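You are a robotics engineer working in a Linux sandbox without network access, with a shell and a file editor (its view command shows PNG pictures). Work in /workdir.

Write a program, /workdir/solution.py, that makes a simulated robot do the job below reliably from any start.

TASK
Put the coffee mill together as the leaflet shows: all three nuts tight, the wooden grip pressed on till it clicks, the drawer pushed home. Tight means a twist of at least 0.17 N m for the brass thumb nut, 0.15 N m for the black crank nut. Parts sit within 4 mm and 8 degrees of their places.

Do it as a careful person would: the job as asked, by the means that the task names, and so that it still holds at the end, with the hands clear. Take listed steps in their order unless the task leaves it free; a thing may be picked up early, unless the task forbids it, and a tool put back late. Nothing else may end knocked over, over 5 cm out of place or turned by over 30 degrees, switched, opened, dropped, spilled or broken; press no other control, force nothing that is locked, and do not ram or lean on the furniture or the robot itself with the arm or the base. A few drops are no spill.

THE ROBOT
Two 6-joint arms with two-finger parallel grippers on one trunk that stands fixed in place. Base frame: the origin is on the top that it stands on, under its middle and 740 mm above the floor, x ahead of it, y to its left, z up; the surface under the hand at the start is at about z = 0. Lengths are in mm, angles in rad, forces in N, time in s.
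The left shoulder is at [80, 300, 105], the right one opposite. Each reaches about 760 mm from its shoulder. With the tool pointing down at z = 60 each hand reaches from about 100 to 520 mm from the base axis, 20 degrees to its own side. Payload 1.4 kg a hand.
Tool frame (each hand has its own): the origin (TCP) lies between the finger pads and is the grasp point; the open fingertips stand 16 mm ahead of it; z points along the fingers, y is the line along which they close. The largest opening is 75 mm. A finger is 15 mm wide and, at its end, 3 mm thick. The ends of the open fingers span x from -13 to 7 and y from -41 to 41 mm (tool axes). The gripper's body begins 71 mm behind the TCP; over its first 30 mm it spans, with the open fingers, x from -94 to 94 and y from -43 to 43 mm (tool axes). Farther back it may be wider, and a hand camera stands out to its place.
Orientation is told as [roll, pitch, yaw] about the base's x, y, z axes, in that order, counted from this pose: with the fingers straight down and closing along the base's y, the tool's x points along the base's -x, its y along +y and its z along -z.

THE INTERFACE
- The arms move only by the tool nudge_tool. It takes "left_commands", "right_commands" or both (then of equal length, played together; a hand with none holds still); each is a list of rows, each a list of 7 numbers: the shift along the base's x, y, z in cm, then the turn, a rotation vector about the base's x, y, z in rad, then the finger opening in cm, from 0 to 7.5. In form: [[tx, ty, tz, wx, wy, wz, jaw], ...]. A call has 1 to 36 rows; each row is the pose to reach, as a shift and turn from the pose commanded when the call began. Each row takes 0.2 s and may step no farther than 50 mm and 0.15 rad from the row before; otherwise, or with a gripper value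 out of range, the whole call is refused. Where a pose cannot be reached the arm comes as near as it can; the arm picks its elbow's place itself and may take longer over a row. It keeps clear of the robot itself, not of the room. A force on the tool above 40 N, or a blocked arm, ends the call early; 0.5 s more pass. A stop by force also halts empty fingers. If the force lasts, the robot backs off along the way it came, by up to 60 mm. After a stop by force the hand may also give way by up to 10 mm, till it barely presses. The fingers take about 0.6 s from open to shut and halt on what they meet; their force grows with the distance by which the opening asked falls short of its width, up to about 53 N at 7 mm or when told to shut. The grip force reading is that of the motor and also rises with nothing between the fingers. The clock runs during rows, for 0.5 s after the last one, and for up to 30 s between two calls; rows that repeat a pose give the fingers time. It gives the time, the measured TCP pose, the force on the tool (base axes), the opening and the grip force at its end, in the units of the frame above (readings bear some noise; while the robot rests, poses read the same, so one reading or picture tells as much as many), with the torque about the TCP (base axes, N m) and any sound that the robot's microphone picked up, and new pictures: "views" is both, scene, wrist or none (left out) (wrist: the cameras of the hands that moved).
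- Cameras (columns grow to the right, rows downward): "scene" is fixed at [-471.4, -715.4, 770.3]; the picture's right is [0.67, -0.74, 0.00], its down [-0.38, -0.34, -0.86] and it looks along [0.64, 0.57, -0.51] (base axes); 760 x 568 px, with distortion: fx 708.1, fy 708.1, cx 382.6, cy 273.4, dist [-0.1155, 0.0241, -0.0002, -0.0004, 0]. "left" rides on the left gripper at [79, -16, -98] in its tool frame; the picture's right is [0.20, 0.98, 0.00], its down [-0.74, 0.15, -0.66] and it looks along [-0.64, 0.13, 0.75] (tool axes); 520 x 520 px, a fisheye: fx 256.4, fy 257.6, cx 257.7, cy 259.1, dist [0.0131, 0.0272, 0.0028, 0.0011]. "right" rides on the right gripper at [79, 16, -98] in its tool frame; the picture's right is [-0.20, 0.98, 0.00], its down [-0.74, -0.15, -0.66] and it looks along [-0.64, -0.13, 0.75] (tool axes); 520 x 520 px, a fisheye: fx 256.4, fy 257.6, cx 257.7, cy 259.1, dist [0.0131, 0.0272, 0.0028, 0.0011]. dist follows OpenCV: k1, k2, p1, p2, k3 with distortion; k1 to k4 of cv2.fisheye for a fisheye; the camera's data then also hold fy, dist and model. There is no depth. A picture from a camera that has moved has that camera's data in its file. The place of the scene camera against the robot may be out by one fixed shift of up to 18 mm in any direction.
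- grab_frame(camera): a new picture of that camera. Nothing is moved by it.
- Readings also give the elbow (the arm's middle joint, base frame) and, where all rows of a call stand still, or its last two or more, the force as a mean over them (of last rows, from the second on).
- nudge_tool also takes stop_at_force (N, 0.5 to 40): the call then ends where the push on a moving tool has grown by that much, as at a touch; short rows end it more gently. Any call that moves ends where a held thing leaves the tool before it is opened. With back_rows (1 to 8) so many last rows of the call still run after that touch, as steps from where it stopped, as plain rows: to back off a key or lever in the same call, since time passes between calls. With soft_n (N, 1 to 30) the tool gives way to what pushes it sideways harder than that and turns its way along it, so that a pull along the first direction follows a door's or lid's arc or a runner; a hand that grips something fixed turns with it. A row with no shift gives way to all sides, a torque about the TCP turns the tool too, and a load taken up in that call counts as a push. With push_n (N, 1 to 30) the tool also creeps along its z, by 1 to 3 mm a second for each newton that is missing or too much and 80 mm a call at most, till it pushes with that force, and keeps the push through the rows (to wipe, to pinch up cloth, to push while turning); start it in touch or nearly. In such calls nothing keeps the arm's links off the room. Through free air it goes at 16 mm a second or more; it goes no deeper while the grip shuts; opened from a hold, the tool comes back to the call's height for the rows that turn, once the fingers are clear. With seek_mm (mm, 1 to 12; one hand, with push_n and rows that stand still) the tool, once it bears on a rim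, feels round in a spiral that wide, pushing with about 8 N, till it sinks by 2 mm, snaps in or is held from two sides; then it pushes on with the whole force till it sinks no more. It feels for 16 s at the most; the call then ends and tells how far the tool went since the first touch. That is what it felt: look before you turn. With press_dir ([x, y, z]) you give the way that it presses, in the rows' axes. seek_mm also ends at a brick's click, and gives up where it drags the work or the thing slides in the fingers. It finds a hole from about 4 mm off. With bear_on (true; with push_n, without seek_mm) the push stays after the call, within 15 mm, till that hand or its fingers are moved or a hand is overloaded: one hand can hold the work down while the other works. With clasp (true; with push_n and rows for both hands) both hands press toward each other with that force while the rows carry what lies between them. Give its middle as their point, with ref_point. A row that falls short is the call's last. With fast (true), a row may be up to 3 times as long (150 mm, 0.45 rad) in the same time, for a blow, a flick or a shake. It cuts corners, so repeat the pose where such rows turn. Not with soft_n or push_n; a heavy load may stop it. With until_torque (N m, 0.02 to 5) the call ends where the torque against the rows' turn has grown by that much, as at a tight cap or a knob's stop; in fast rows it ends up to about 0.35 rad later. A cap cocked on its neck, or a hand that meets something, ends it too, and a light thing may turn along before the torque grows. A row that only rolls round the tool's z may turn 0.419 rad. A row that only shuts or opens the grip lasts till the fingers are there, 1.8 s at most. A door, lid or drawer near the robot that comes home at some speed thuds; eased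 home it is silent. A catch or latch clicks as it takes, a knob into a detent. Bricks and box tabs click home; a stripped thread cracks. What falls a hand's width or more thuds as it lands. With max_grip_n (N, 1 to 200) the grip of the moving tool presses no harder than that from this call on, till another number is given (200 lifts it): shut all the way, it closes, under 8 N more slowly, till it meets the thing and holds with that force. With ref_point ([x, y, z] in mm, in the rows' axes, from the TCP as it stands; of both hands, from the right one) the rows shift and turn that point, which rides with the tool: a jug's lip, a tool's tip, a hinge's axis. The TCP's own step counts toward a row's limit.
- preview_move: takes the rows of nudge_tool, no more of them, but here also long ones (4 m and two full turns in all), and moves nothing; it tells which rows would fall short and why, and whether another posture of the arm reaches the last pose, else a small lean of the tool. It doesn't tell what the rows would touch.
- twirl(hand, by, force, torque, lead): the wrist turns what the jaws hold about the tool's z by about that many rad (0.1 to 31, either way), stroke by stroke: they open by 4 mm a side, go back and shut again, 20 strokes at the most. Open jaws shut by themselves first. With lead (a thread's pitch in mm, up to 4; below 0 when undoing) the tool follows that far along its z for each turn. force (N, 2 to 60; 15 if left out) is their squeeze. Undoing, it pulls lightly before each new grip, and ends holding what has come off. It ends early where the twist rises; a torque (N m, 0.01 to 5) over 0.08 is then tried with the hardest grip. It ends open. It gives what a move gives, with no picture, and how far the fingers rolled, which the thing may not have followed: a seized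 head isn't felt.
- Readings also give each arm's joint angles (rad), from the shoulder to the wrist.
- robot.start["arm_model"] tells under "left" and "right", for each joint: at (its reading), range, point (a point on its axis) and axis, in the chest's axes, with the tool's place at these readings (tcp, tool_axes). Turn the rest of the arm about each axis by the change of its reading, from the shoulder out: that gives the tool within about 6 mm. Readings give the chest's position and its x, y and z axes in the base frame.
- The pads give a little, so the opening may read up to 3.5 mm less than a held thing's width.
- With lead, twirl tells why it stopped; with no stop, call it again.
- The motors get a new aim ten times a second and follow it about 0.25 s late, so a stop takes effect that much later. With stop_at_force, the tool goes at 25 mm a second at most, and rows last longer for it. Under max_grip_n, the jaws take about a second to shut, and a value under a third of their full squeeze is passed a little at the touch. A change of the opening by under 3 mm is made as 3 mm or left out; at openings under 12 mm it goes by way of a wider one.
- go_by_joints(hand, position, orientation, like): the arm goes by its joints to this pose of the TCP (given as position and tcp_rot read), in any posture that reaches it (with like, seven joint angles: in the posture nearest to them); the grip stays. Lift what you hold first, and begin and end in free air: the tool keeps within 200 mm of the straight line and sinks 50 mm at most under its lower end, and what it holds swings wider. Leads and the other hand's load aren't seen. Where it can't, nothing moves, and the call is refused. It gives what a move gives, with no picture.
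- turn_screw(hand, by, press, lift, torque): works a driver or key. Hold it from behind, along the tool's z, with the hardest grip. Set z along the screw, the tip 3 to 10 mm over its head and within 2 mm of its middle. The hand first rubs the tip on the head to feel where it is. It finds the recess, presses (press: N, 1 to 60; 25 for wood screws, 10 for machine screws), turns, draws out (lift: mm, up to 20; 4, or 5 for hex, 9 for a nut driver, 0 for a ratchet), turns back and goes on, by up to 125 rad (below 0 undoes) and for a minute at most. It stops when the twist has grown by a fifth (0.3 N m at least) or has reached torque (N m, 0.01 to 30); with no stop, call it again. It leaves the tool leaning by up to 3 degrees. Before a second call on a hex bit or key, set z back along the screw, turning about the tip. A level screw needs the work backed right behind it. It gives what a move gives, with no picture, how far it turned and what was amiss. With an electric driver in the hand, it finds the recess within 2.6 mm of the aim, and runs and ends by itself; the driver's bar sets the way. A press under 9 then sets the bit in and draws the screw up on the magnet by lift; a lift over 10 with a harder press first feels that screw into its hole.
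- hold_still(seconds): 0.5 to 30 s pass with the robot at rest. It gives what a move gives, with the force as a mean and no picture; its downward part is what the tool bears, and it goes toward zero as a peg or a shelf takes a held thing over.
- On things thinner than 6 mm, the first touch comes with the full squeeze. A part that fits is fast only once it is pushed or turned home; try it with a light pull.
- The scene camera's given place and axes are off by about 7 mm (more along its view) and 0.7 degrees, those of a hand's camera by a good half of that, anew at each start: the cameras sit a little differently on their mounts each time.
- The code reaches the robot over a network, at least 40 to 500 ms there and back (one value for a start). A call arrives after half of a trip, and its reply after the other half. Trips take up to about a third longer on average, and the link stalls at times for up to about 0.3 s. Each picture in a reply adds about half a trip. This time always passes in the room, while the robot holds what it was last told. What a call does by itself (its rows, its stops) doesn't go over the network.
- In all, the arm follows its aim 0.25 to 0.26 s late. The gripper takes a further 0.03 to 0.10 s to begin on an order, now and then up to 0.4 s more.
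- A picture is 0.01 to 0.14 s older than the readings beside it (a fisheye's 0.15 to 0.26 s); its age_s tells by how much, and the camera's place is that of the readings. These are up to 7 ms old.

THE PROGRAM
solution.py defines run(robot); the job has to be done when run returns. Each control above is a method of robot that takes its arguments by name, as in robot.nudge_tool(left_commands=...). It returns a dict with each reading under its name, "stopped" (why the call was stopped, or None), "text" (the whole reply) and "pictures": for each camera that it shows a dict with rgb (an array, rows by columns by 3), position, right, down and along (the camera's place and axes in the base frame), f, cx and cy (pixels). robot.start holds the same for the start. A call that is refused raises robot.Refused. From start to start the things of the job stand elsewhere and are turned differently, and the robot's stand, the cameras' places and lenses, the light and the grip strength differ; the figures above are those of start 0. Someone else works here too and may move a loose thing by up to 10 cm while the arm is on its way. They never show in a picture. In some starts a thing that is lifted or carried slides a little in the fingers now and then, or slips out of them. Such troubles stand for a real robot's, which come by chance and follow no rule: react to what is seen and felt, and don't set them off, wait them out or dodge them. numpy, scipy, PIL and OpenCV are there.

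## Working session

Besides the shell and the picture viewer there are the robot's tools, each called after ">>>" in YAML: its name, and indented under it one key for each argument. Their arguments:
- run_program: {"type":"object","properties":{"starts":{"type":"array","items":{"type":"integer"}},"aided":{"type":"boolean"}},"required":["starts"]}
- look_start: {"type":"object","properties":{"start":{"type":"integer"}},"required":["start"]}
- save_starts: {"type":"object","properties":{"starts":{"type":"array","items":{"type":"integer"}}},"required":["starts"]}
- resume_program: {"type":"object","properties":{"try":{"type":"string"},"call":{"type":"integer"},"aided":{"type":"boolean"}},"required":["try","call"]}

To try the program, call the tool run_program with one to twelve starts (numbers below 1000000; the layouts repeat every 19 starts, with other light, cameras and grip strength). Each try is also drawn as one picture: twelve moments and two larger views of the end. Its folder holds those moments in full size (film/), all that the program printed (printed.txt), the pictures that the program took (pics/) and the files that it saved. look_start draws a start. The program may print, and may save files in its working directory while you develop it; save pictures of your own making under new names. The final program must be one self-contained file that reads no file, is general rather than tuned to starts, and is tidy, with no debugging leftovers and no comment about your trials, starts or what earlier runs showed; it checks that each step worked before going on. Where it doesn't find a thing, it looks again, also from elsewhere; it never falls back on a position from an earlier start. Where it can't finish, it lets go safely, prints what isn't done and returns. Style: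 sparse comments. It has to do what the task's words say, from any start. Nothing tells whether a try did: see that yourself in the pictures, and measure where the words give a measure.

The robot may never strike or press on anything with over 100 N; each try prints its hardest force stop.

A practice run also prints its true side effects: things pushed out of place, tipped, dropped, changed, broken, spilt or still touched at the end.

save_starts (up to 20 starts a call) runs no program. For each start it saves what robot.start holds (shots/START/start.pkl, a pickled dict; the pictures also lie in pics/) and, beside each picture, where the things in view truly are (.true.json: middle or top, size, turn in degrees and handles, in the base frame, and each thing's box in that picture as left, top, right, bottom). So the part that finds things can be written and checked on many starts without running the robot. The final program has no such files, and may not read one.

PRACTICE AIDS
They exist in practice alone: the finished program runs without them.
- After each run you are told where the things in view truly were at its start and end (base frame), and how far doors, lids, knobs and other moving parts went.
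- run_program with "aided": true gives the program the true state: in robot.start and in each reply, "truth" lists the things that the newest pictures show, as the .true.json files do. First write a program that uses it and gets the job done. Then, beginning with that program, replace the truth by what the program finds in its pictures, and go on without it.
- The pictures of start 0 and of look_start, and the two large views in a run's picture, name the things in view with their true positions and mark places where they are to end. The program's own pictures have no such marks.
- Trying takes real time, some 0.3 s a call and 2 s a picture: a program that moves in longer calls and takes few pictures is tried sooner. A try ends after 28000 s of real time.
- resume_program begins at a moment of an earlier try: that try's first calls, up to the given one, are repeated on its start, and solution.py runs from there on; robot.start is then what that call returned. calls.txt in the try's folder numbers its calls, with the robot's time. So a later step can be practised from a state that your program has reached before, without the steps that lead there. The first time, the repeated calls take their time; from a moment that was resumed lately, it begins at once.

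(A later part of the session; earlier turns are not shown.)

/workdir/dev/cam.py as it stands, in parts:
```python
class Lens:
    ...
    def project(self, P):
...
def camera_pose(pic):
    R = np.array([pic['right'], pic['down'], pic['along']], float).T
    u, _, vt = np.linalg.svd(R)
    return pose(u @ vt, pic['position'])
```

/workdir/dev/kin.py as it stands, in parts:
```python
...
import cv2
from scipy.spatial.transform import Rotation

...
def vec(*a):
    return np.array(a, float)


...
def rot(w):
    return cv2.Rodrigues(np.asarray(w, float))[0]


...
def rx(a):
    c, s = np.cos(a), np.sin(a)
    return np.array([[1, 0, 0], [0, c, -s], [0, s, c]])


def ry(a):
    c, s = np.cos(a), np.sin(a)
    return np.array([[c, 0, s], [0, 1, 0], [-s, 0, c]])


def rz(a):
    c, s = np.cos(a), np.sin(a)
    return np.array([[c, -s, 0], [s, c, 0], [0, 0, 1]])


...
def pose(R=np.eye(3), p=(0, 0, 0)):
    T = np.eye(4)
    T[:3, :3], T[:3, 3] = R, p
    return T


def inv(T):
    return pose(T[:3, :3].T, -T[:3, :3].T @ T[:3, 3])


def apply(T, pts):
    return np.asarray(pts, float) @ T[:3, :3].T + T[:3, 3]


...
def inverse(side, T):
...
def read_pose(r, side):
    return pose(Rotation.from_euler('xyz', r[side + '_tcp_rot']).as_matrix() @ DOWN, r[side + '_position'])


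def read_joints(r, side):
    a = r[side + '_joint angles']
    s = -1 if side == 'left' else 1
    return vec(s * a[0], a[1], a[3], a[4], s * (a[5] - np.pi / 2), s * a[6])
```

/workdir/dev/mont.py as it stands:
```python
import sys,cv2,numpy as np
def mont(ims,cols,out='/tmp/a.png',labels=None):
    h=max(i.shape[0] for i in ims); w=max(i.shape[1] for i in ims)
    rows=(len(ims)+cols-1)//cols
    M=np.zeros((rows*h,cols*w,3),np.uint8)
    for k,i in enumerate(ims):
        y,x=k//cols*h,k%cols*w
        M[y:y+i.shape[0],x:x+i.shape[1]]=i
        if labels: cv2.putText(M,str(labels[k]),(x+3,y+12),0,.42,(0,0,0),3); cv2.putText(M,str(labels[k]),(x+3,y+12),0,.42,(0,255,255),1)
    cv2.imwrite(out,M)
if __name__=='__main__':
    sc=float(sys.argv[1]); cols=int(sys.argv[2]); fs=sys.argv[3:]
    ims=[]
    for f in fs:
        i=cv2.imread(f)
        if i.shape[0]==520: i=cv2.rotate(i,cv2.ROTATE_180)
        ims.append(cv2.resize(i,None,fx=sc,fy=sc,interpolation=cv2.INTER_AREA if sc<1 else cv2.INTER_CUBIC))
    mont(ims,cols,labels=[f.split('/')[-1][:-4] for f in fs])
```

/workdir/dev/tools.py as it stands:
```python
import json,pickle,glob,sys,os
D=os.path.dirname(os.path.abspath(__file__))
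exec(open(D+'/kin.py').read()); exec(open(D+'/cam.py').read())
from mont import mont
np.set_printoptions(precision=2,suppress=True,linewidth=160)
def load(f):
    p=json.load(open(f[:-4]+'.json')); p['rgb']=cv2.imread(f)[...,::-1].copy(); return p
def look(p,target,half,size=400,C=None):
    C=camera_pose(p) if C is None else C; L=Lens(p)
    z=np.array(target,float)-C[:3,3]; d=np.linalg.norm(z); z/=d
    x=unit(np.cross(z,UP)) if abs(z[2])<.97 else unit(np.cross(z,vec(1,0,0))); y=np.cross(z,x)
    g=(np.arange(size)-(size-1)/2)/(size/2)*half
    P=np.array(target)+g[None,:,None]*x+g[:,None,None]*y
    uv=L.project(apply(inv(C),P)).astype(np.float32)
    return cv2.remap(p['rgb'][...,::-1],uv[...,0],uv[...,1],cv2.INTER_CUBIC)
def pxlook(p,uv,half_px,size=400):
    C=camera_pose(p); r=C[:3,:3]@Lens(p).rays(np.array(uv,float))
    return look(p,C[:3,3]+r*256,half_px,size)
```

```bash
cd /workdir/dev; ls ../runs/004_start0; cat > t2.py <<'E'
from tools import *
L=pickle.load(open('../runs/004_start0/log.pkl','rb'))
truth={}
ims=[];lab=[]
for i,e in enumerate(L):
    for t in e['r'].get('truth',[]): truth.setdefault(t['name'],t)
for i,e in enumerate(L):
    tag=e.get('tag','')
    if ' e' in tag:
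        p=e['r']['pictures'][e['side']]; nm=tag.rsplit(' ',2)[0]
        cands=[t for t in e['r']['truth'] if t['name']==nm] or [truth[nm]]
        t=min(cands,key=lambda t:np.linalg.norm(t['centre']-p['position']))
        ims.append(look(p,t['centre'],max(t['size'])*.55+12,256)); lab.append(f'{i} {tag[-16:]}')
print(len(ims)); mont(ims,6,labels=lab)
E
python3 t2.py
```

```text
calls.txt
film
film.png
log.pkl
pics
printed.txt
solution.py
42
```

View /tmp/a.png

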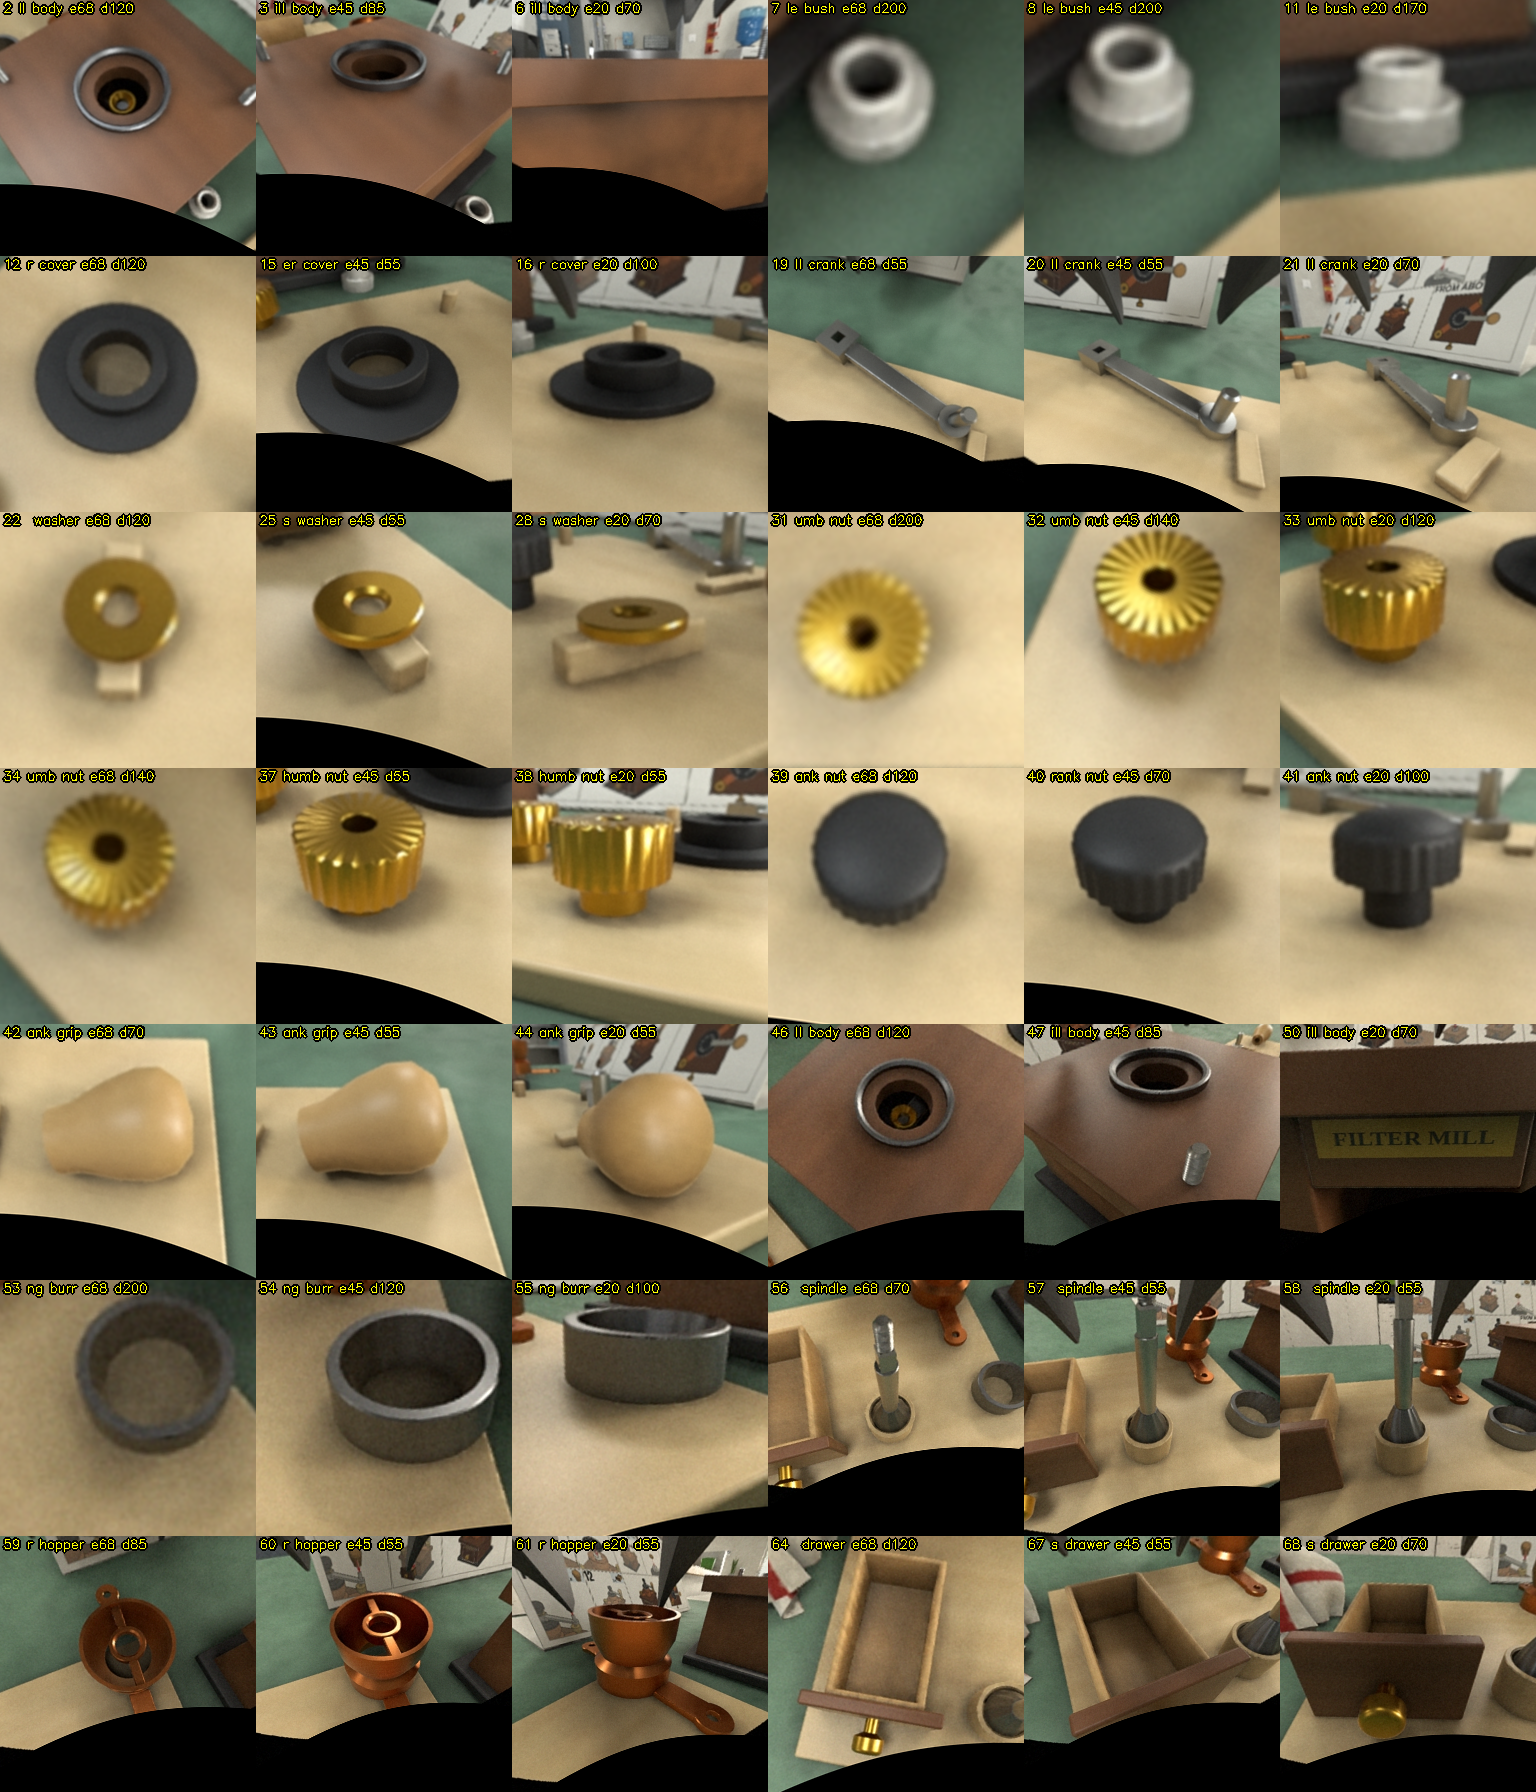

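```bash
cd /workdir/dev; cat > t3.py <<'E'
from tools import *
L=pickle.load(open('../runs/004_start0/log.pkl','rb'))
prev={}
for i,e in enumerate(L):
    if 'cmd' not in e: continue
    h=e['side']; qc=inverse(h,e['cmd']); qm=read_joints(e['r'],h)
    if h in prev and 'tag' in e and (i<45 or i in range(46,51)):
        sg=''.join('+' if d>.03 else '-' if d<-.03 else '0' for d in qc-prev[h])
        print(i,h[0],sg,(1000*(qm-qc)).round().astype(int),(read_pose(e['r'],h)[:3,3]-e['cmd'][:3,3]).round(1),qc.round(2),e['r'][h+'_contact_force'])
    prev[h]=qc
ims=[]
for e in L:
    if e.get('tag')=='hand':
        for k,p in e['r']['pictures'].items():
            if k=='left': ims.append(look(p,read_pose(L[-2]['r'],'right')[:3,3]+[0,0,70],150,400))
mont(ims,4)
E
python3 t3.py
```

```text
2 r ++--0- [-1 -6 10  7 -2  7] [-2.  -2.9 -0.5] [ 0.93  0.51  1.13  1.12 -0.01 -0.04] [-3.6, -3.5, -2.3]
3 r 0-+-00 [1 5 1 9 8 9] [-0.7 -1.8 -3.3] [ 0.92  0.09  1.88  0.39 -0.03 -0.03] [2.5, 3.5, 1.0]
6 r 00+-00 [ 1 -4  0 15  5  8] [-1.4 -1.4 -1.3] [ 0.71 -0.05  2.31 -0.22 -0.7  -0.31] [1.7, 2.4, 0.7]
7 r ++-+++ [ -3  -8  11 -16  -9 -11] [0.7 0.6 0.4] [ 0.75  0.24  1.5   1.02 -0.02 -0.04] [-2.2, -1.6, -1.5]
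8 r 0-+--0 [ 7  2 -4 14 10  0] [-1.9 -1.3 -1.6] [ 0.72 -0.31  2.17  0.5  -0.05 -0.05] [1.5, 1.0, 1.7]
11 r 00+-00 [-1 -1  1 13  3  7] [-2.  -2.  -0.9] [ 0.47 -0.17  2.39  0.28 -0.57 -0.62] [1.1, 2.3, 0.2]
12 r ++-+++ [  0  -2   1  -6  -5 -11] [1.2 0.7 0.7] [ 0.52  0.14  1.91  0.92 -0.01 -0.05] [-3.0, -1.9, -0.9]
15 r 00+-00 [ 3 -2  0  9  4  8] [-2.2 -0.1 -0.6] [ 0.49 -0.15  2.38  0.25 -0.46 -0.52] [1.0, 1.1, 2.0]
16 r 0-+-++ [ 4 -1  0 11 -3 -5] [-2.7  0.5 -1.3] [ 0.48 -0.53  2.7   0.13 -0.07 -0.06] [1.6, 0.7, 1.5]
19 r 0++-00 [ 2 -4  4  3 -2 -5] [-1.9  0.2  0.3] [ 0.26  0.34  1.76  0.66 -0.02 -0.04] [-2.6, -0.9, 0.1]
20 r 0-+-00 [ 2  2  5  4  8 -3] [-2.4 -1.1 -2.6] [ 0.25  0.12  2.09  0.36 -0.03 -0.04] [2.0, 1.0, -0.2]
21 r --+--- [ 5  1  1 10 13  6] [-1.7 -0.8 -2.9] [ 0.07 -0.16  2.47 -0.04 -0.6  -0.44] [3.3, 0.8, 0.9]
22 r -+-+++ [  4  -6   7 -10  -5  -6] [1.1 1.7 0.5] [-0.04 -0.13  2.15  0.74 -0.02 -0.06] [-2.8, -0.1, -1.6]
25 r 00+-00 [ 3 -5  3 11  3  0] [-2.7  0.6 -1.1] [-0.03 -0.36  2.57  0.22  0.38  0.41] [1.7, 0.8, 1.2]
28 r 00+-00 [-2 -6  0  7 -3  1] [-0.8  0.2  1.2] [-0.29 -0.26  2.51  0.5  -0.96 -1.11] [0.2, -1.5, 0.9]
31 r 0+++00 [ 4 -2 -1 -7 -2 -7] [0.7 1.7 0.6] [ 0.81  0.16  1.7   1.28  0.   -0.05] [-0.9, -1.5, 0.3]
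32 r --+--- [0 0 1 8 6 5] [-1.1 -2.2 -0.6] [ 0.77 -0.09  2.15  0.76 -0.25 -0.65] [2.4, 1.9, 0.6]
33 r 0-+-++ [  0   2  -1  12  -6 -11] [-1.6 -1.1 -1.7] [ 0.77 -0.52  2.68  0.15 -0.07 -0.06] [1.8, 0.7, 1.5]
34 r 0+-++0 [  2  -5   8 -13  -6  -7] [-0.2  1.4 -0.5] [ 0.76 -0.04  2.05  0.95 -0.01 -0.06] [-2.5, -1.4, -2.2]
37 r 00+-00 [ 2 -6  1 14  7  0] [-1.6 -1.8  0.2] [ 0.77 -0.39  2.58  0.24  0.38  0.41] [-0.4, 1.4, 1.6]
38 r +-+-+- [ 1 -5  0 15 -5  7] [-2.5 -0.6 -1.7] [ 0.89 -0.6   2.81 -0.    0.47  0.33] [0.6, 1.1, 1.6]
39 r -+-+-- [  0  -5   6 -13   0   8] [1.5 0.5 0.1] [ 0.23 -0.14  2.14  0.75 -0.02 -0.06] [-2.7, -0.5, -0.9]
40 r 0-+--0 [-2  0 -6 21  3  7] [-2.5 -1.4 -1. ] [ 0.21 -0.42  2.57  0.22 -0.06 -0.06] [2.5, 0.8, 1.2]
41 r --+0-0 [-4  0 -3 13  1  4] [-1.2 -1.4 -0.7] [ 0.16 -0.91  2.84  0.21 -0.11 -0.07] [0.1, 1.4, 1.8]
42 r -+-++0 [ -1  -4   8 -12 -10 -10] [ 0.9  1.2 -0.3] [-0.05  0.2   1.97  0.59 -0.02 -0.04] [-4.1, 0.6, -0.9]
43 r 0-+-00 [ 3  0  3 10  7 -7] [-3.  -0.2 -2.3] [-0.07 -0.11  2.37  0.09 -0.04 -0.04] [3.6, 1.0, -0.5]
44 r -0++-- [  1  -2   2 -15  12   9] [ 1.6 -1.3 -0. ] [-0.32 -0.09  2.41  0.21 -1.14 -0.92] [1.6, -0.1, -0.2]
46 l -+--0+ [ 1 -4  1  9 -2 -8] [-1.5  2.2  0.2] [-0.84  0.32  1.4   1.04  0.02  0.04] [-0.2, -1.1, 2.1]
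47 l 0-+-00 [-1 -1  3 10 -5 -8] [-1.8  2.2 -2.2] [-0.83 -0.08  2.05  0.39  0.04  0.04] [2.2, -2.9, 1.5]
50 l 00+-00 [ 0  3  1 -1  5 -2] [-0.9 -0.6 -1.9] [-1.24 -0.03  2.16  0.49 -1.16 -1.01] [-0.5, -2.6, 1.0]
```

View /tmp/a.png

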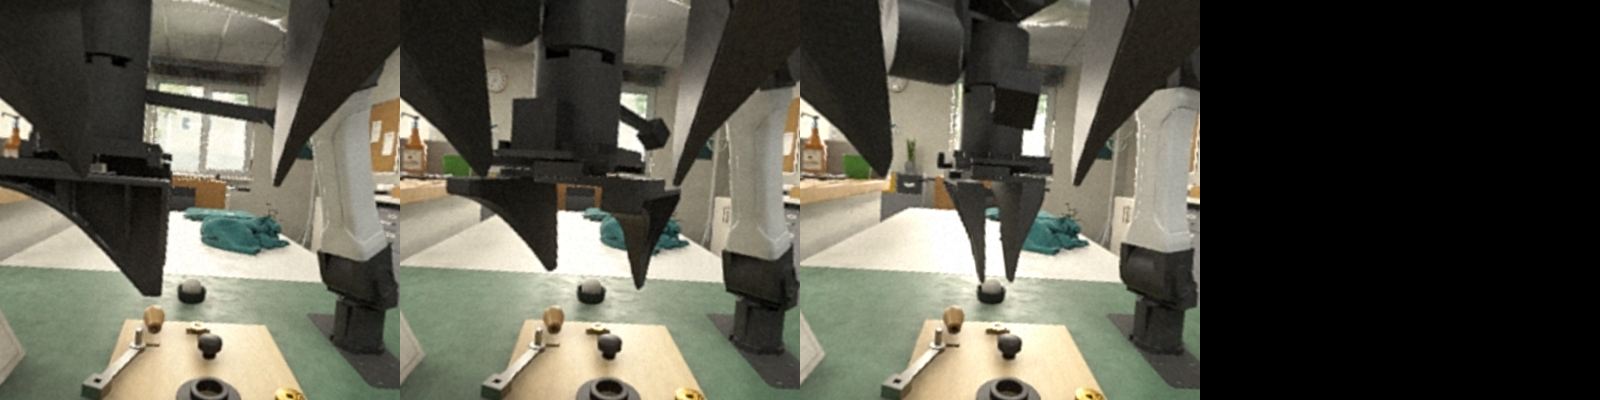

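```bash
cd /workdir/dev; cat > t4.py <<'E'
from tools import *
L=pickle.load(open('../runs/004_start0/log.pkl','rb'))
def g(i): return L[i]['r']['pictures'][L[i]['side']]
def grid(im,half):
    n=im.shape[0]; im=im.copy()
    st=10 if half>25 else 5
    for v in range(-int(half//st)*st,int(half)+1,st):
        x=int(round((n-1)/2+v/half*n/2))
        cv2.line(im,(x,n-8),(x,n),(0,255,255),1); cv2.line(im,(0,x),(8,x),(0,255,255),1)
    return im
R='../runs/003_start0/pics/'
ims=[look(load(R+'045_right.png'),[285,27,45],100,500),look(load(R+'049_right.png'),[285,27,45],100,500),look(g(46),[285,27,80],45,500),
 grid(look(g(58),[230,245,75],60,500),60),grid(look(g(61),[364,158,34],50,500),50),grid(look(g(59),[364,158,50],50,500),50)]
mont(ims,3)
E
python3 t4.py
```

```text
(no output)
```

View /tmp/a.png

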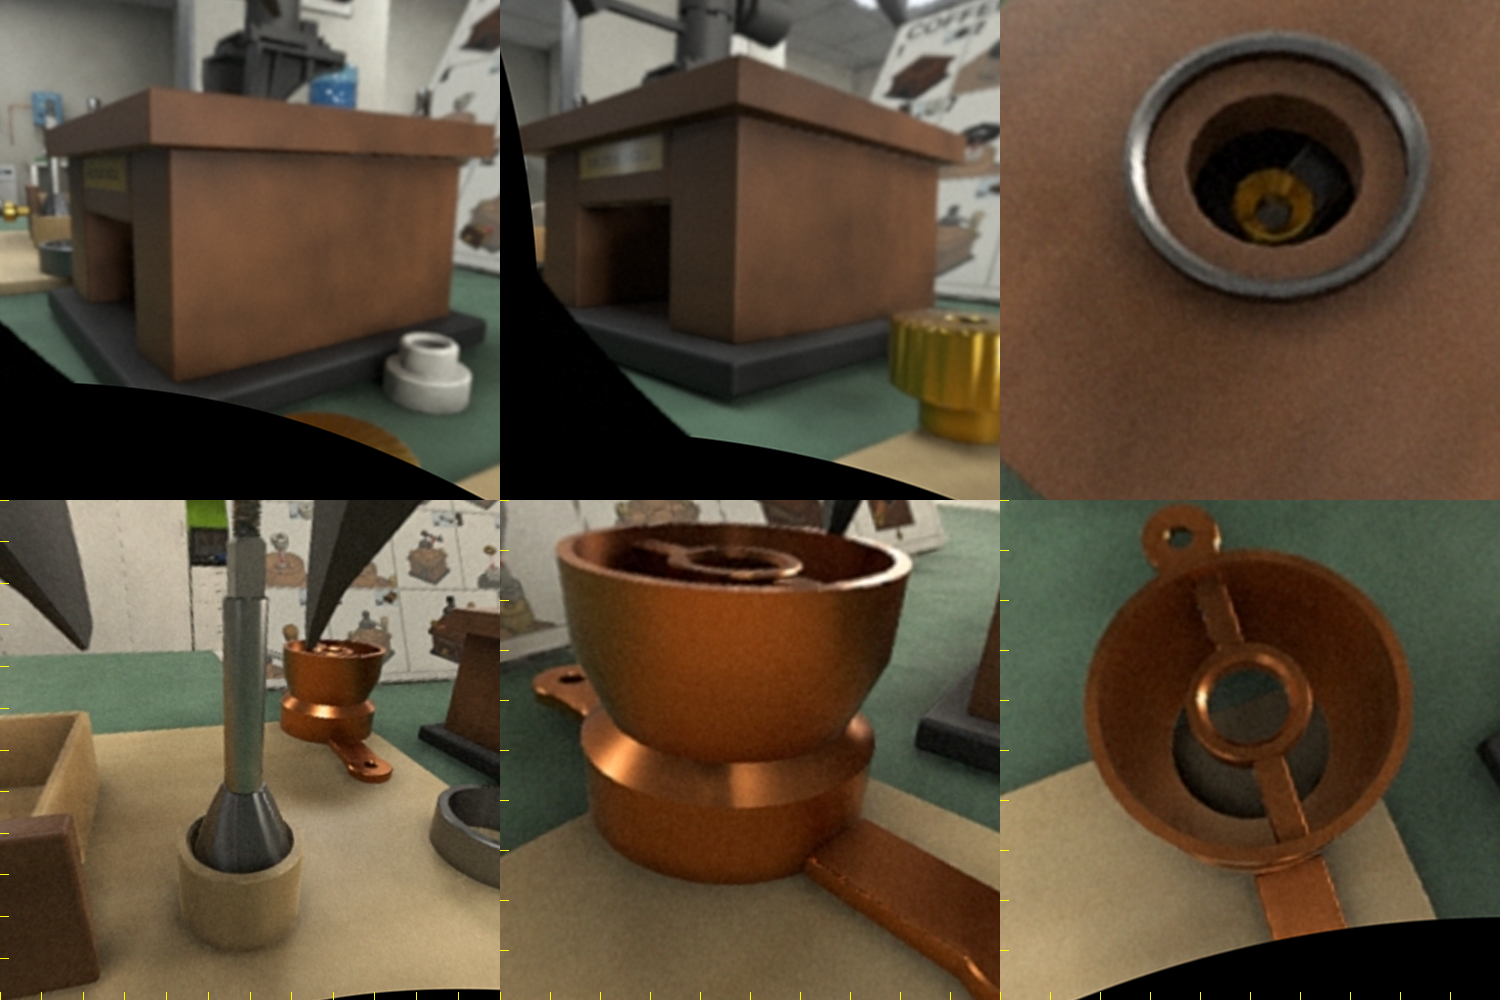

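```bash
cd /workdir/dev; cat > solids.py <<'E'
class Lathe:
    """Solid of revolution about z; the (r, z) outline runs anticlockwise."""

    def __init__(self, outline, at=(0, 0, 0), R=np.eye(3)):
        self.T = pose(R, at)
        self.Ti = inv(self.T)
        self.a = np.array(outline, float)
        self.d = np.roll(self.a, -1, 0) - self.a
        self.length = np.linalg.norm(self.d, axis=1)
        self.n = np.c_[self.d[:, 1], -self.d[:, 0]] / self.length[:, None]
        self.crease = (self.n * np.roll(self.n, 1, 0)).sum(1) < 0.85
        self.low = self.a[:, 1].min() - 1
        grid = np.zeros((int((self.a[:, 1].max() - self.low + 2) * 4), int(self.a[:, 0].max() * 4 + 8)), np.uint8)
        cv2.fillPoly(grid, [np.round((self.a - [0, self.low]) * 64).astype(np.int32)], 1, shift=4)
        self.grid = cv2.erode(grid, np.ones((5, 5), np.uint8)) > 0
        ring = np.arange(16) * np.pi / 8
        self.corners = apply(self.T, [(r * np.cos(t), r * np.sin(t), z) for r, z in self.a for t in ring])

    def inside(self, P):
        P = apply(self.Ti, P)
        h, w = self.grid.shape
        i = np.clip((P[..., 2] - self.low) * 4 + 0.5, 0, h - 1).astype(int)
        j = np.minimum(np.hypot(P[..., 0], P[..., 1]) * 4 + 0.5, w - 1).astype(int)
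        return self.grid[i, j]

    def edges(self, eye, step):
        """Edge samples seen from the eye: points, tangents, kinds (0 none, 1 crease, 2 contour)."""
        e = apply(self.Ti, eye)
        rho, phi = np.hypot(e[0], e[1]) + 1e-6, np.arctan2(e[1], e[0])
        offset = self.n[:, 1] * (e[2] - self.a[:, 1]) - self.n[:, 0] * self.a[:, 0]
        i, u = spread(np.where(self.a[:, 0] > 0.1, np.maximum(2 * np.pi * self.a[:, 0] / step, 10), 0))
        t = phi + 2 * np.pi * u
        here = self.n[i, 0] * rho * np.cos(t - phi) + offset[i] > 0
        last = self.n[i - 1, 0] * rho * np.cos(t - phi) + offset[i - 1] > 0
        P = [np.c_[self.a[i, 0] * np.cos(t), self.a[i, 0] * np.sin(t), self.a[i, 1]]]
        D = [np.c_[-np.sin(t), np.cos(t), 0 * t]]
        kind = [np.where(here != last, 2, here & self.crease[i])]
        wall = (np.abs(self.n[:, 0]) > 0.05) & (self.a[:, 0] + self.d[:, 0] / 2 > 0.1)
        i, u = spread(np.where(wall, self.length / step + 0.5, 0))
        c = -offset[i] / (self.n[i, 0] * rho)
        r, z = (self.a[i] + self.d[i] * u[:, None]).T
        dr, dz = (self.d[i] / self.length[i, None]).T
        for sign in (-1, 1):
            t = phi + sign * np.arccos(np.clip(c, -1, 1))
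            P.append(np.c_[r * np.cos(t), r * np.sin(t), z])
            D.append(np.c_[dr * np.cos(t), dr * np.sin(t), dz])
            kind.append(2 * ((np.abs(c) < 1) & (self.n[i, 0] > 0)))
        return apply(self.T, np.vstack(P)), np.vstack(D) @ self.T[:3, :3].T, np.concatenate(kind)


class Hull:
    """Convex solid spanned by its corners."""

    def __init__(self, corners):
        self.corners = np.array(corners, float)
        hull = ConvexHull(self.corners)
        self.planes = np.unique(hull.equations.round(5), axis=0)
        ends, faces = [], []
        for f, around in enumerate(hull.neighbors):
            for k, g in enumerate(around):
                if g > f and hull.equations[f, :3] @ hull.equations[g, :3] < 0.9999:
                    ends.append(sorted(np.delete(hull.simplices[f], k)))
                    faces.append(hull.equations[[f, g]])
        order = sorted(range(len(ends)), key=ends.__getitem__)
        ends, self.faces = self.corners[np.array(ends)[order]], np.array(faces)[order]
        self.a, self.d = ends[:, 0], ends[:, 1] - ends[:, 0]
        self.length = np.linalg.norm(self.d, axis=1)
        self.crease = (self.faces[:, 0, :3] * self.faces[:, 1, :3]).sum(1) < 0.85

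    def inside(self, P):
        return (P @ self.planes[:, :3].T + self.planes[:, 3]).max(-1) < -0.35

    def edges(self, eye, step):
        front = self.faces[..., :3] @ eye + self.faces[..., 3] > 0
        kind = np.where(front[:, 0] != front[:, 1], 2, front[:, 0] & self.crease)
        i, u = spread(self.length / step + 0.5)
        return self.a[i] + self.d[i] * u[:, None], self.d[i] / self.length[i, None], kind[i]


def spread(counts):
    counts = counts.astype(int)
    i = np.repeat(np.arange(len(counts)), counts)
    return i, (np.arange(len(i)) - (np.cumsum(counts) - counts)[i] + 0.5) / counts[i]


def box(x0, x1, y0, y1, z0, z1):
    return Hull([(x, y, z) for x in (x0, x1) for y in (y0, y1) for z in (z0, z1)])


def tube(inner, outer, z0, z1, at=(0, 0, 0)):
    return Lathe([(inner, z0), (outer, z0), (outer, z1), (inner, z1)], at)


class Shape:
    """A union of solids; an edge with material on both sides is no edge."""

    def __init__(self, *solids):
        self.solids = solids
        self.corners = np.vstack([s.corners for s in solids])
        self.low, self.high = self.corners.min(0), self.corners.max(0)
        self.middle = (self.low + self.high) / 2
        self.radius = np.linalg.norm(self.corners - self.middle, axis=1).max()
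        self.bounds = [(s.corners.min(0) - 0.5, s.corners.max(0) + 0.5) for s in solids]

    def inside(self, P):
        flat = P.reshape(-1, 3)
        hit = np.zeros(len(flat), bool)
        for s, (low, high) in zip(self.solids, self.bounds):
            near = np.flatnonzero((flat[:, 2] > low[2]) & (flat[:, 2] < high[2]))
            near = near[((flat[near] > low) & (flat[near] < high)).all(1)]
            if len(near):
                hit[near] |= s.inside(flat[near])
        return hit.reshape(P.shape[:-1])

    def hides(self, P, eye):
        """Which points are hidden from the eye by this shape (both in its frame)."""
        far = np.linalg.norm(eye - P, axis=1)
        ray = (eye - P) / far[:, None]
        ray[np.abs(ray) < 1e-6] = 1e-6
        a, b = (self.low - P) / ray, (self.high - P) / ray
        t0, t1 = np.maximum(np.minimum(a, b).max(1), 0.7), np.minimum(np.maximum(a, b).min(1), far)
        hidden, k = np.zeros(len(P), bool), np.flatnonzero(t1 > t0)
        if len(k):
            u = np.linspace(0, 1, int(min(14 + (t1 - t0).max() / 2, 60))) ** 1.5
            t = t0[k, None] + (t1 - t0)[k, None] * u
            hidden[k] = self.inside(P[k, None] + ray[k, None] * t[..., None]).any(1)
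        return hidden

    def all_edges(self, eye, step):
        return [np.concatenate(a) for a in zip(*(s.edges(eye, step) for s in self.solids))]

    def edges(self, eye, step):
        P, D, kind = self.all_edges(eye, step)
        k = np.flatnonzero(kind)
        k = k[~self.hides(P[k], eye)]
        return P[k], D[k], kind[k], k
E
cat > view.py <<'E'
class View:
    """A picture with its lens, its camera pose and its colour gradients."""

    def __init__(self, pic, C=None):
        self.lens = Lens(pic)
        self.C = camera_pose(pic) if C is None else C
        self.rgb = np.asarray(pic['rgb'])[..., :3].astype(np.float32)
        smooth = cv2.GaussianBlur(self.rgb, (0, 0), 0.8)
        self.gx = cv2.Sobel(smooth, -1, 1, 0, scale=0.125)
        self.gy = cv2.Sobel(smooth, -1, 0, 1, scale=0.125)
        self.level = cv2.GaussianBlur(smooth.mean(2), (0, 0), 1.5) + 25
        h, w = self.level.shape
        y, x = np.mgrid[:h, :w]
        self.valid = (x > 2) & (y > 2) & (x < w - 3) & (y < h - 3)
        if self.lens.fisheye:
            self.valid &= np.hypot(x - w / 2, y - h / 2) < 0.555 * w
        self.blockers = []

    def sees(self, uv):
        h, w = self.valid.shape
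        return self.valid[np.clip(uv[..., 1] + 0.5, 0, h - 1).astype(int), np.clip(uv[..., 0] + 0.5, 0, w - 1).astype(int)]

    def pixels(self, P):
        return self.lens.project(apply(inv(self.C), P))

    def outline(self, shape, T, others=(), px=3.0):
        """Visible edge samples of a shape whose pose in the camera's frame is T."""
        eye = inv(T)[:3, 3]
        step = max(px * np.linalg.norm(eye - shape.middle) / self.lens.f[0], shape.radius / 25)
        P, D, kind, index = shape.edges(eye, step)
        Q = apply(T, P)
        uv = self.lens.project(Q)
        along = self.lens.project(Q + 0.1 * D @ T[:3, :3].T) - uv
        size = np.linalg.norm(along, axis=1)
        keep = self.sees(uv) & (Q[:, 2] > 5) & (size * np.linalg.norm(Q, axis=1) > 0.03 * self.lens.f[0])
        for other, U in list(others) + self.blockers:
            if other is not shape and keep.any():
                Ui = inv(U)
                keep[keep] = ~other.hides(apply(Ui, Q[keep]), Ui[:3, 3])
        along = along[keep] / size[keep, None]
        return Outline(P[keep], uv[keep], np.c_[-along[:, 1], along[:, 0]], kind[keep], index[keep], step)

    def across(self, uv, normal):
        """Gradient across the edge, and how far it stands out as an edge of that direction (0 to 1)."""
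        gx, gy = sample(self.gx, uv), sample(self.gy, uv)
        nx, ny = normal[..., :1], normal[..., 1:]
        g2, t2 = ((gx * nx + gy * ny) ** 2).sum(-1), ((gy * nx - gx * ny) ** 2).sum(-1)
        contrast = g2 / (0.055 * sample(self.level, uv)) ** 2
        return np.sqrt(g2), contrast / (1 + contrast) * (g2 / (g2 + t2 + 1e-6)) ** 3

    def peaks(self, line, reach):
        s = np.arange(-reach - 1.0, reach + 2)
        uv = line.uv[:, None] + line.normal[:, None] * s[:, None]
        g, quality = self.across(uv, line.normal[:, None])
        a, b, c = g[:, :-2], g[:, 1:-1], g[:, 2:]
        top = (b > a) & (b >= c) & self.sees(uv[:, 1:-1])
        place = s[1:-1] + np.where(top, 0.5 * (a - c) / np.minimum(a - 2 * b + c, -1e-6), 0)
        return place, top * quality[:, 1:-1] * np.sqrt(b / (g.max(1, keepdims=True) + 1e-6))


Outline = namedtuple('Outline', 'points uv normal kind index step')
Fit = namedtuple('Fit', 'x cov score seen')


def sample(image, uv):
    flat = np.ascontiguousarray(uv, np.float32).reshape(-1, 2)
    if not len(flat):
        return np.zeros(uv.shape[:-1] + image.shape[2:], np.float32)
    grid = np.resize(flat, (-(-len(flat) // 256), 256, 2))
    out = cv2.remap(image, grid, None, cv2.INTER_LINEAR, borderMode=cv2.BORDER_REPLICATE)
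    return out.reshape((-1,) + image.shape[2:])[:len(flat)].reshape(uv.shape[:-1] + image.shape[2:])


def moved(T, x, about=None):
    """T shifted by x[:3] and turned by x[3:] about a point (outer axes)."""
    R, c = rot(x[3:6]), T[:3, 3] if about is None else about
    return pose(R @ T[:3, :3], R @ (T[:3, 3] - c) + c + x[:3])


def match(place, quality, shift, width):
    gap = place - shift[:, None]
    w = quality * np.exp(-0.5 * (gap / width) ** 2)
    total = w.sum(1)
    return (w * place).sum(1) / (total + 1e-9), total / (total + 0.2), total


def fit(items, poses, prior, x=None, reaches=(7, 4, 2, 2)):
    """Edge fit of the (view, shape) items; poses(x) gives their poses in the cameras' frames."""
    prior = np.asarray(prior, float)
    info = np.diag(prior ** -2.0) if prior.ndim == 1 else np.linalg.inv(prior)
    n = len(info)
    x = np.zeros(n) if x is None else np.array(x, float)
    H, score, seen = info, np.zeros(len(items)), np.zeros(len(items), int)
    for reach in reaches:
        Ts, nudged = poses(x), [poses(x + 1e-4 * e) for e in np.eye(n)]
        J, found, owner, weight = [], [], [], []
        for k, (view, shape) in enumerate(items):
            others = [(s, T) for (v, s), T in zip(items, Ts) if v is view]
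            line = view.outline(shape, Ts[k], others)
            dT = np.array([U[k][:3] for U in nudged])
            uv = view.lens.project(line.points @ dT[:, :, :3].transpose(0, 2, 1) + dT[:, None, :, 3])
            J.append(((uv - line.uv) * line.normal).sum(-1).T / 1e-4)
            found.append(view.peaks(line, reach))
            owner.append(np.full(len(line.uv), k))
            weight.append(np.where(line.kind == 2, 1.0, 0.4))
        J, owner, weight = np.vstack(J), np.concatenate(owner), np.concatenate(weight)
        place, quality = (np.vstack(a) for a in zip(*found))
        dx = np.zeros(n)
        for width in np.geomspace(max(reach / 1.6, 1.0), max(reach / 4, 0.7), 8):
            target, w, _ = match(place, quality, J @ dx, width)
            w = w * weight / (2.5 * width ** 2)
            H = info + J.T @ (J * w[:, None])
            dx = np.linalg.solve(H, J.T @ (w * target) - info @ x)
        x = x + dx
        support = np.minimum(match(place, quality, J @ dx, 0.8)[2], 1)
        seen = np.bincount(owner, minlength=len(items))
        score = np.bincount(owner, support * weight, len(items)) / (np.bincount(owner, weight, len(items)) + 1e-6)
    return Fit(x, np.linalg.inv(H), score, seen)
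E
sed -i 's/^from scipy.spatial.transform import Rotation/from collections import namedtuple\nfrom scipy.spatial import ConvexHull\nfrom scipy.spatial.transform import Rotation/' kin.py
cat > shp.py <<'E'
# parametric shapes for measuring (origin at the foot, z up)
def f_body(p):
    b,w,t,o=p['base'],p['wall'],p['top'],p['open']; zb,zw,zt=p['zb'],p['zw'],p['zt']
    return Shape(box(-b,b,-b,b,0,zb),box(-w,-o,-w,w,zb-1,zw+1),box(o,w,-w,w,zb-1,zw+1),box(-w+1,w-1,-w+.6,w-.6,p['zo'],zw+1),box(-w+1,w-1,w-8,w-.6,zb-1,zw),
        box(-t,t,-t,t,zw,zt),tube(p['ci'],p['co'],zt-1,p['zc']),tube(0,p['sr'],zt-1,p['zs'],(p['sx'],p['sy'],0)),tube(0,p['sr'],zt-1,p['zs'],(-p['sx'],-p['sy'],0)))
def f_board(p): return Shape(box(-120,120,-100,100,0,8))
def f_ring(p): return Shape(Lathe([(p['i0'],0),(p['r'],0),(p['r'],p['h']),(p['i1'],p['h'])]))
def f_cover(p): return Shape(Lathe([(p['i'],0),(p['r'],0),(p['r'],p['t']),(p['c'],p['t']),(p['c'],p['h']),(p['i'],p['h'])]))
def f_step(p): return Shape(Lathe([(p['i'],0),(p['n'],0),(p['n'],p['s']),(p['r'],p['s']),(p['r'],p['h']),(p['i'],p['h'])]))
def f_cap(p): return Shape(Lathe([(0,12),(p['i'],12),(p['i'],0),(p['n'],0),(p['n'],p['s']),(p['r'],p['s']),(p['r'],p['e']),(p['d'],p['h']),(0,p['h'])]))
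def f_washer(p): return Shape(tube(p['i'],p['r'],0,p['h']))
def f_grip(p): return Shape(Lathe([(0,18),(p['i'],18),(p['i'],0),(p['r0'],0),(p['r1'],p['z1']),(p['r2'],p['z2']),(p['r3'],p['z3']),(p['r4'],p['z4']),(p['r5'],p['h']),(0,p['h'])]))
def f_spindle(p):
    a=p['sq']
    return Shape(Lathe([(0,0),(3,0),(3,p['z0']),(p['c0'],p['z0']),(p['c0'],p['z1']),(p['c1'],p['z2']),(p['r'],p['z2']),(p['r'],p['z3']),(0,p['z3'])]),box(-a,a,-a,a,p['z3']-1,p['z4']),tube(0,p['t'],p['z4']-1,p['h']))
def f_cup(p): return Shape(tube(p['i'],p['r'],8,p['h']))
def f_hopper(p):
    h=p['h'];e=p['e'];w=p['w']
    ears=[s for g in(-1,1) for s in (box(g*25,g*(e-6),-w,w,p['e0'],p['e1']),tube(p['ei'],p['er'],p['e0'],p['e1'],(g*e,0,0)),box(g*(p['ho']-1),g*(p['ri']+1),-p['bw'],p['bw'],p['zh']-4,p['zb']))]
    return Shape(Lathe([(p['r0']-3,p['zf']),(p['r0'],p['zf']),(p['r0'],p['z1']),(p['r2'],p['z2']),(p['r3'],p['z3']),(p['r'],h),(p['ri'],h),(p['r3']-2.5,p['z3']),(p['rn'],p['z2']),(p['r0']-3,p['z1']-1)]),tube(p['hi'],p['ho'],p['zh']-p['hh'],p['zh']),*ears)
def f_crank(p):
    a,s,w,L=p['a'],p['s'],p['w'],p['L']; h=p['h']
    return Shape(box(-a,-s,-a,a,0,h),box(s,a,-a,a,0,h),box(-a,a,-a,-s,0,h),box(-a,a,s,a,0,h),box(a-1,L-4,-w,w,p['b0'],p['b1']),tube(0,p['er'],p['e0'],p['e1'],(L,0,0)),tube(0,p['pr'],p['e1']-1,p['ph'],(L,0,0)))
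def f_drawer(p):
    w,L,h,t,f=p['w'],p['L'],p['h'],p['t'],p['f']; z=p['z0']
    knob=Lathe([(0,0),(p['kn'],0),(p['kn'],p['k1']),(p['kr'],p['k1']),(p['kr'],p['k2']),(0,p['k2'])],(0,-f,p['kz']),rx(np.pi/2))
    return Shape(box(-w,-w+t,-1,L,z,h),box(w-t,w,-1,L,z,h),box(-w,w,L-t,L,z,h),box(-w,w,-1,p['ft'],z,h),box(-w,w,-1,L,z,z+t),box(-p['fw'],p['fw'],-f,0,0,p['fh']),knob)
PAR=dict(
 body=dict(base=67.5,wall=58,top=65,open=30,zb=9,zw=75,zt=85,zo=49,ci=23,co=26.5,zc=89,sr=4,zs=97,sx=50,sy=45),board={},
 ring=dict(i0=16,i1=19,r=22,h=16),cover=dict(i=13,r=30.5,t=3.5,c=17,h=13),nut=dict(i=3.5,n=7,s=7,r=12.4,h=19),bush=dict(i=5.5,n=8.5,s=8.5,r=12,h=17),
 cap=dict(i=3.5,n=7.5,s=10,r=13.8,e=21,d=9,h=24),washer=dict(i=4,r=10.7,h=3),
 grip=dict(i=4,r0=8,r1=10.5,z1=8,r2=14,z2=21,r3=14.5,z3=27,r4=12,z4=33,r5=6,h=36),
 spindle=dict(z0=14,c0=13.5,z1=17,c1=6.5,z2=40,r=5,z3=86,sq=3.7,z4=99,t=3,h=111),cup=dict(i=14.2,r=17,h=30),
 hopper=dict(h=52,e=67.5,w=8,e0=0,e1=3.5,ei=4.5,er=10,ho=12,hi=9,ri=28,bw=2.5,zh=50,zb=50,hh=6,r0=28,zf=0,z1=18,r2=21.5,z2=23,r3=28.5,z3=38,r=30.5,rn=19),
 crank=dict(a=10,s=4,w=6,L=85,h=12,b0=4,b1=10,er=9,e0=3,e1=10,pr=4,ph=29),
 drawer=dict(w=28,L=95,h=38,t=3.5,f=7,z0=0.5,kn=3.5,k1=12,kr=8,k2=21,kz=22,ft=3.5,fw=38,fh=46))
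FUN=dict(body=f_body,board=f_board,ring=f_ring,cover=f_cover,nut=f_step,bush=f_step,cap=f_cap,washer=f_washer,grip=f_grip,spindle=f_spindle,cup=f_cup,hopper=f_hopper,crank=f_crank,drawer=f_drawer)
KIND={'coffee mill body':'body','burr board':'board','crank board':'board','ring burr':'ring','hopper cover':'cover','brass thumb nut':'nut','spindle bush':'bush','black crank nut':'cap','brass washer':'washer','wooden crank grip':'grip','burr spindle':'spindle','copper hopper':'hopper','mill crank':'crank','grounds drawer':'drawer'}
E
cat >> tools.py <<'E'
for _f in ('solids','view','shp'): exec(open(f'{D}/{_f}.py').read())
def draw(view,objs,C=None,centre=None,half=None,size=520):
    """objs: list of (shape, world pose)"""
    C=view.C if C is None else C
    Ts=[(s,inv(C)@T) for s,T in objs]
    if centre is None: c=vec(view.rgb.shape[1]/2,view.rgb.shape[0]/2); hp=c[0]
    else:
        c=view.lens.project(apply(inv(C),centre)); hp=half*view.lens.f[0]/np.linalg.norm(centre-C[:3,3])
    k=size/2/hp*(-1 if view.lens.fisheye else 1)
    A=np.array([[k,0,size/2-k*c[0]],[0,k,size/2-k*c[1]]])
    im=cv2.warpAffine(np.clip(view.rgb[...,::-1],0,255).astype(np.uint8),A,(size,size),flags=cv2.INTER_CUBIC)
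    for s,T in Ts:
        l=view.outline(s,T,Ts)
        for (u,v),kd in zip(l.uv@A[:,:2].T+A[:,2],l.kind):
            if 0<=u<size-1 and 0<=v<size-1: im[int(v):int(v)+2,int(u):int(u)+2]=(255,0,255) if kd==2 else (255,255,0)
    return im
E
cat > t5.py <<'E'
from tools import *
import time
L=pickle.load(open('../runs/004_start0/log.pkl','rb'))
S={k:FUN[k](PAR[k]) for k in FUN}
things={}
for e in L[:50]:
    for t in e['r'].get('truth',[]):
        if t['name'] in KIND: things.setdefault((t['name'],round(t['centre'][0]/8)),t)
objs=[]
for t in things.values():
    k=KIND[t['name']]; s=S[k]; R=rz(np.radians(t['yaw']))
    if t['tilt']==180: R=R@rx(np.pi)
    if k=='grip': R=rz(np.radians(-100))@ry(np.radians(78))
    c=np.array(t['centre'],float)
    if k=='board': c[2]=4
    objs.append((k,pose(R,c-R@s.middle)))
objs.append(('cup',pose(p=[230,245,0])))
pickle.dump(objs,open('objs0.pkl','wb'))
ims=[]
for i in (7,12,22,31,46,64):
    v=View(L[i]['r']['pictures'][L[i]['side']]); t=time.time()
    O=[(S[k],T) for k,T in objs]
    f=fit([(v,s) for s,T in O],lambda x:[inv(moved(v.C,x))@T for s,T in O],[8,8,8,.05,.05,.05],reaches=(16,10,6,3,2))
    print(i,f.x[:3],np.degrees(f.x[3:]),f.score,time.time()-t)
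    ims.append(draw(v,O,moved(v.C,f.x)))
mont(ims,3)
E
python3 t5.py
```

```text
7 [-1.82 -6.51  2.03] [-0.71  0.21 -0.27] [0.37 0.   0.2  0.31 0.54 0.92 0.21 0.   0.45 0.   0.   0.   0.   0.92 0.76 0.14] 0.5172317028045654
12 [-3.9  -6.81  2.05] [-0.21 -0.32 -0.15] [0.29 0.   0.   0.34 0.56 0.63 0.23 0.56 0.   0.54 0.36 0.6  0.25 0.85 0.   0.  ] 0.5036625862121582
22 [-7.36 -2.29  0.85] [ 0.15 -0.28  0.2 ] [0.   0.   0.   0.   0.   0.55 0.17 0.6  0.   0.   0.   0.55 0.15 0.87 0.   0.  ] 0.3714132308959961
31 [-1.26 -4.92  2.94] [-0.36 -0.19 -0.01] [0.25 0.36 0.32 0.24 0.46 0.64 0.28 0.49 0.24 0.44 0.45 0.6  0.25 0.83 0.49 0.16] 0.5460693836212158
46 [ -7.32  -3.04 -10.14] [ 2.09 -2.65  0.3 ] [0.22 0.   0.   0.09 0.   0.18 0.21 0.24 0.   0.1  0.19 0.08 0.08 0.29 0.09 0.  ] 0.44564366340637207
64 [ 1.15 -9.63  2.41] [0.16 2.56 2.51] [0.19 0.   0.35 0.31 0.   0.   0.   0.   0.45 0.   0.   0.   0.   0.   0.87 0.31] 0.4235351085662842
```

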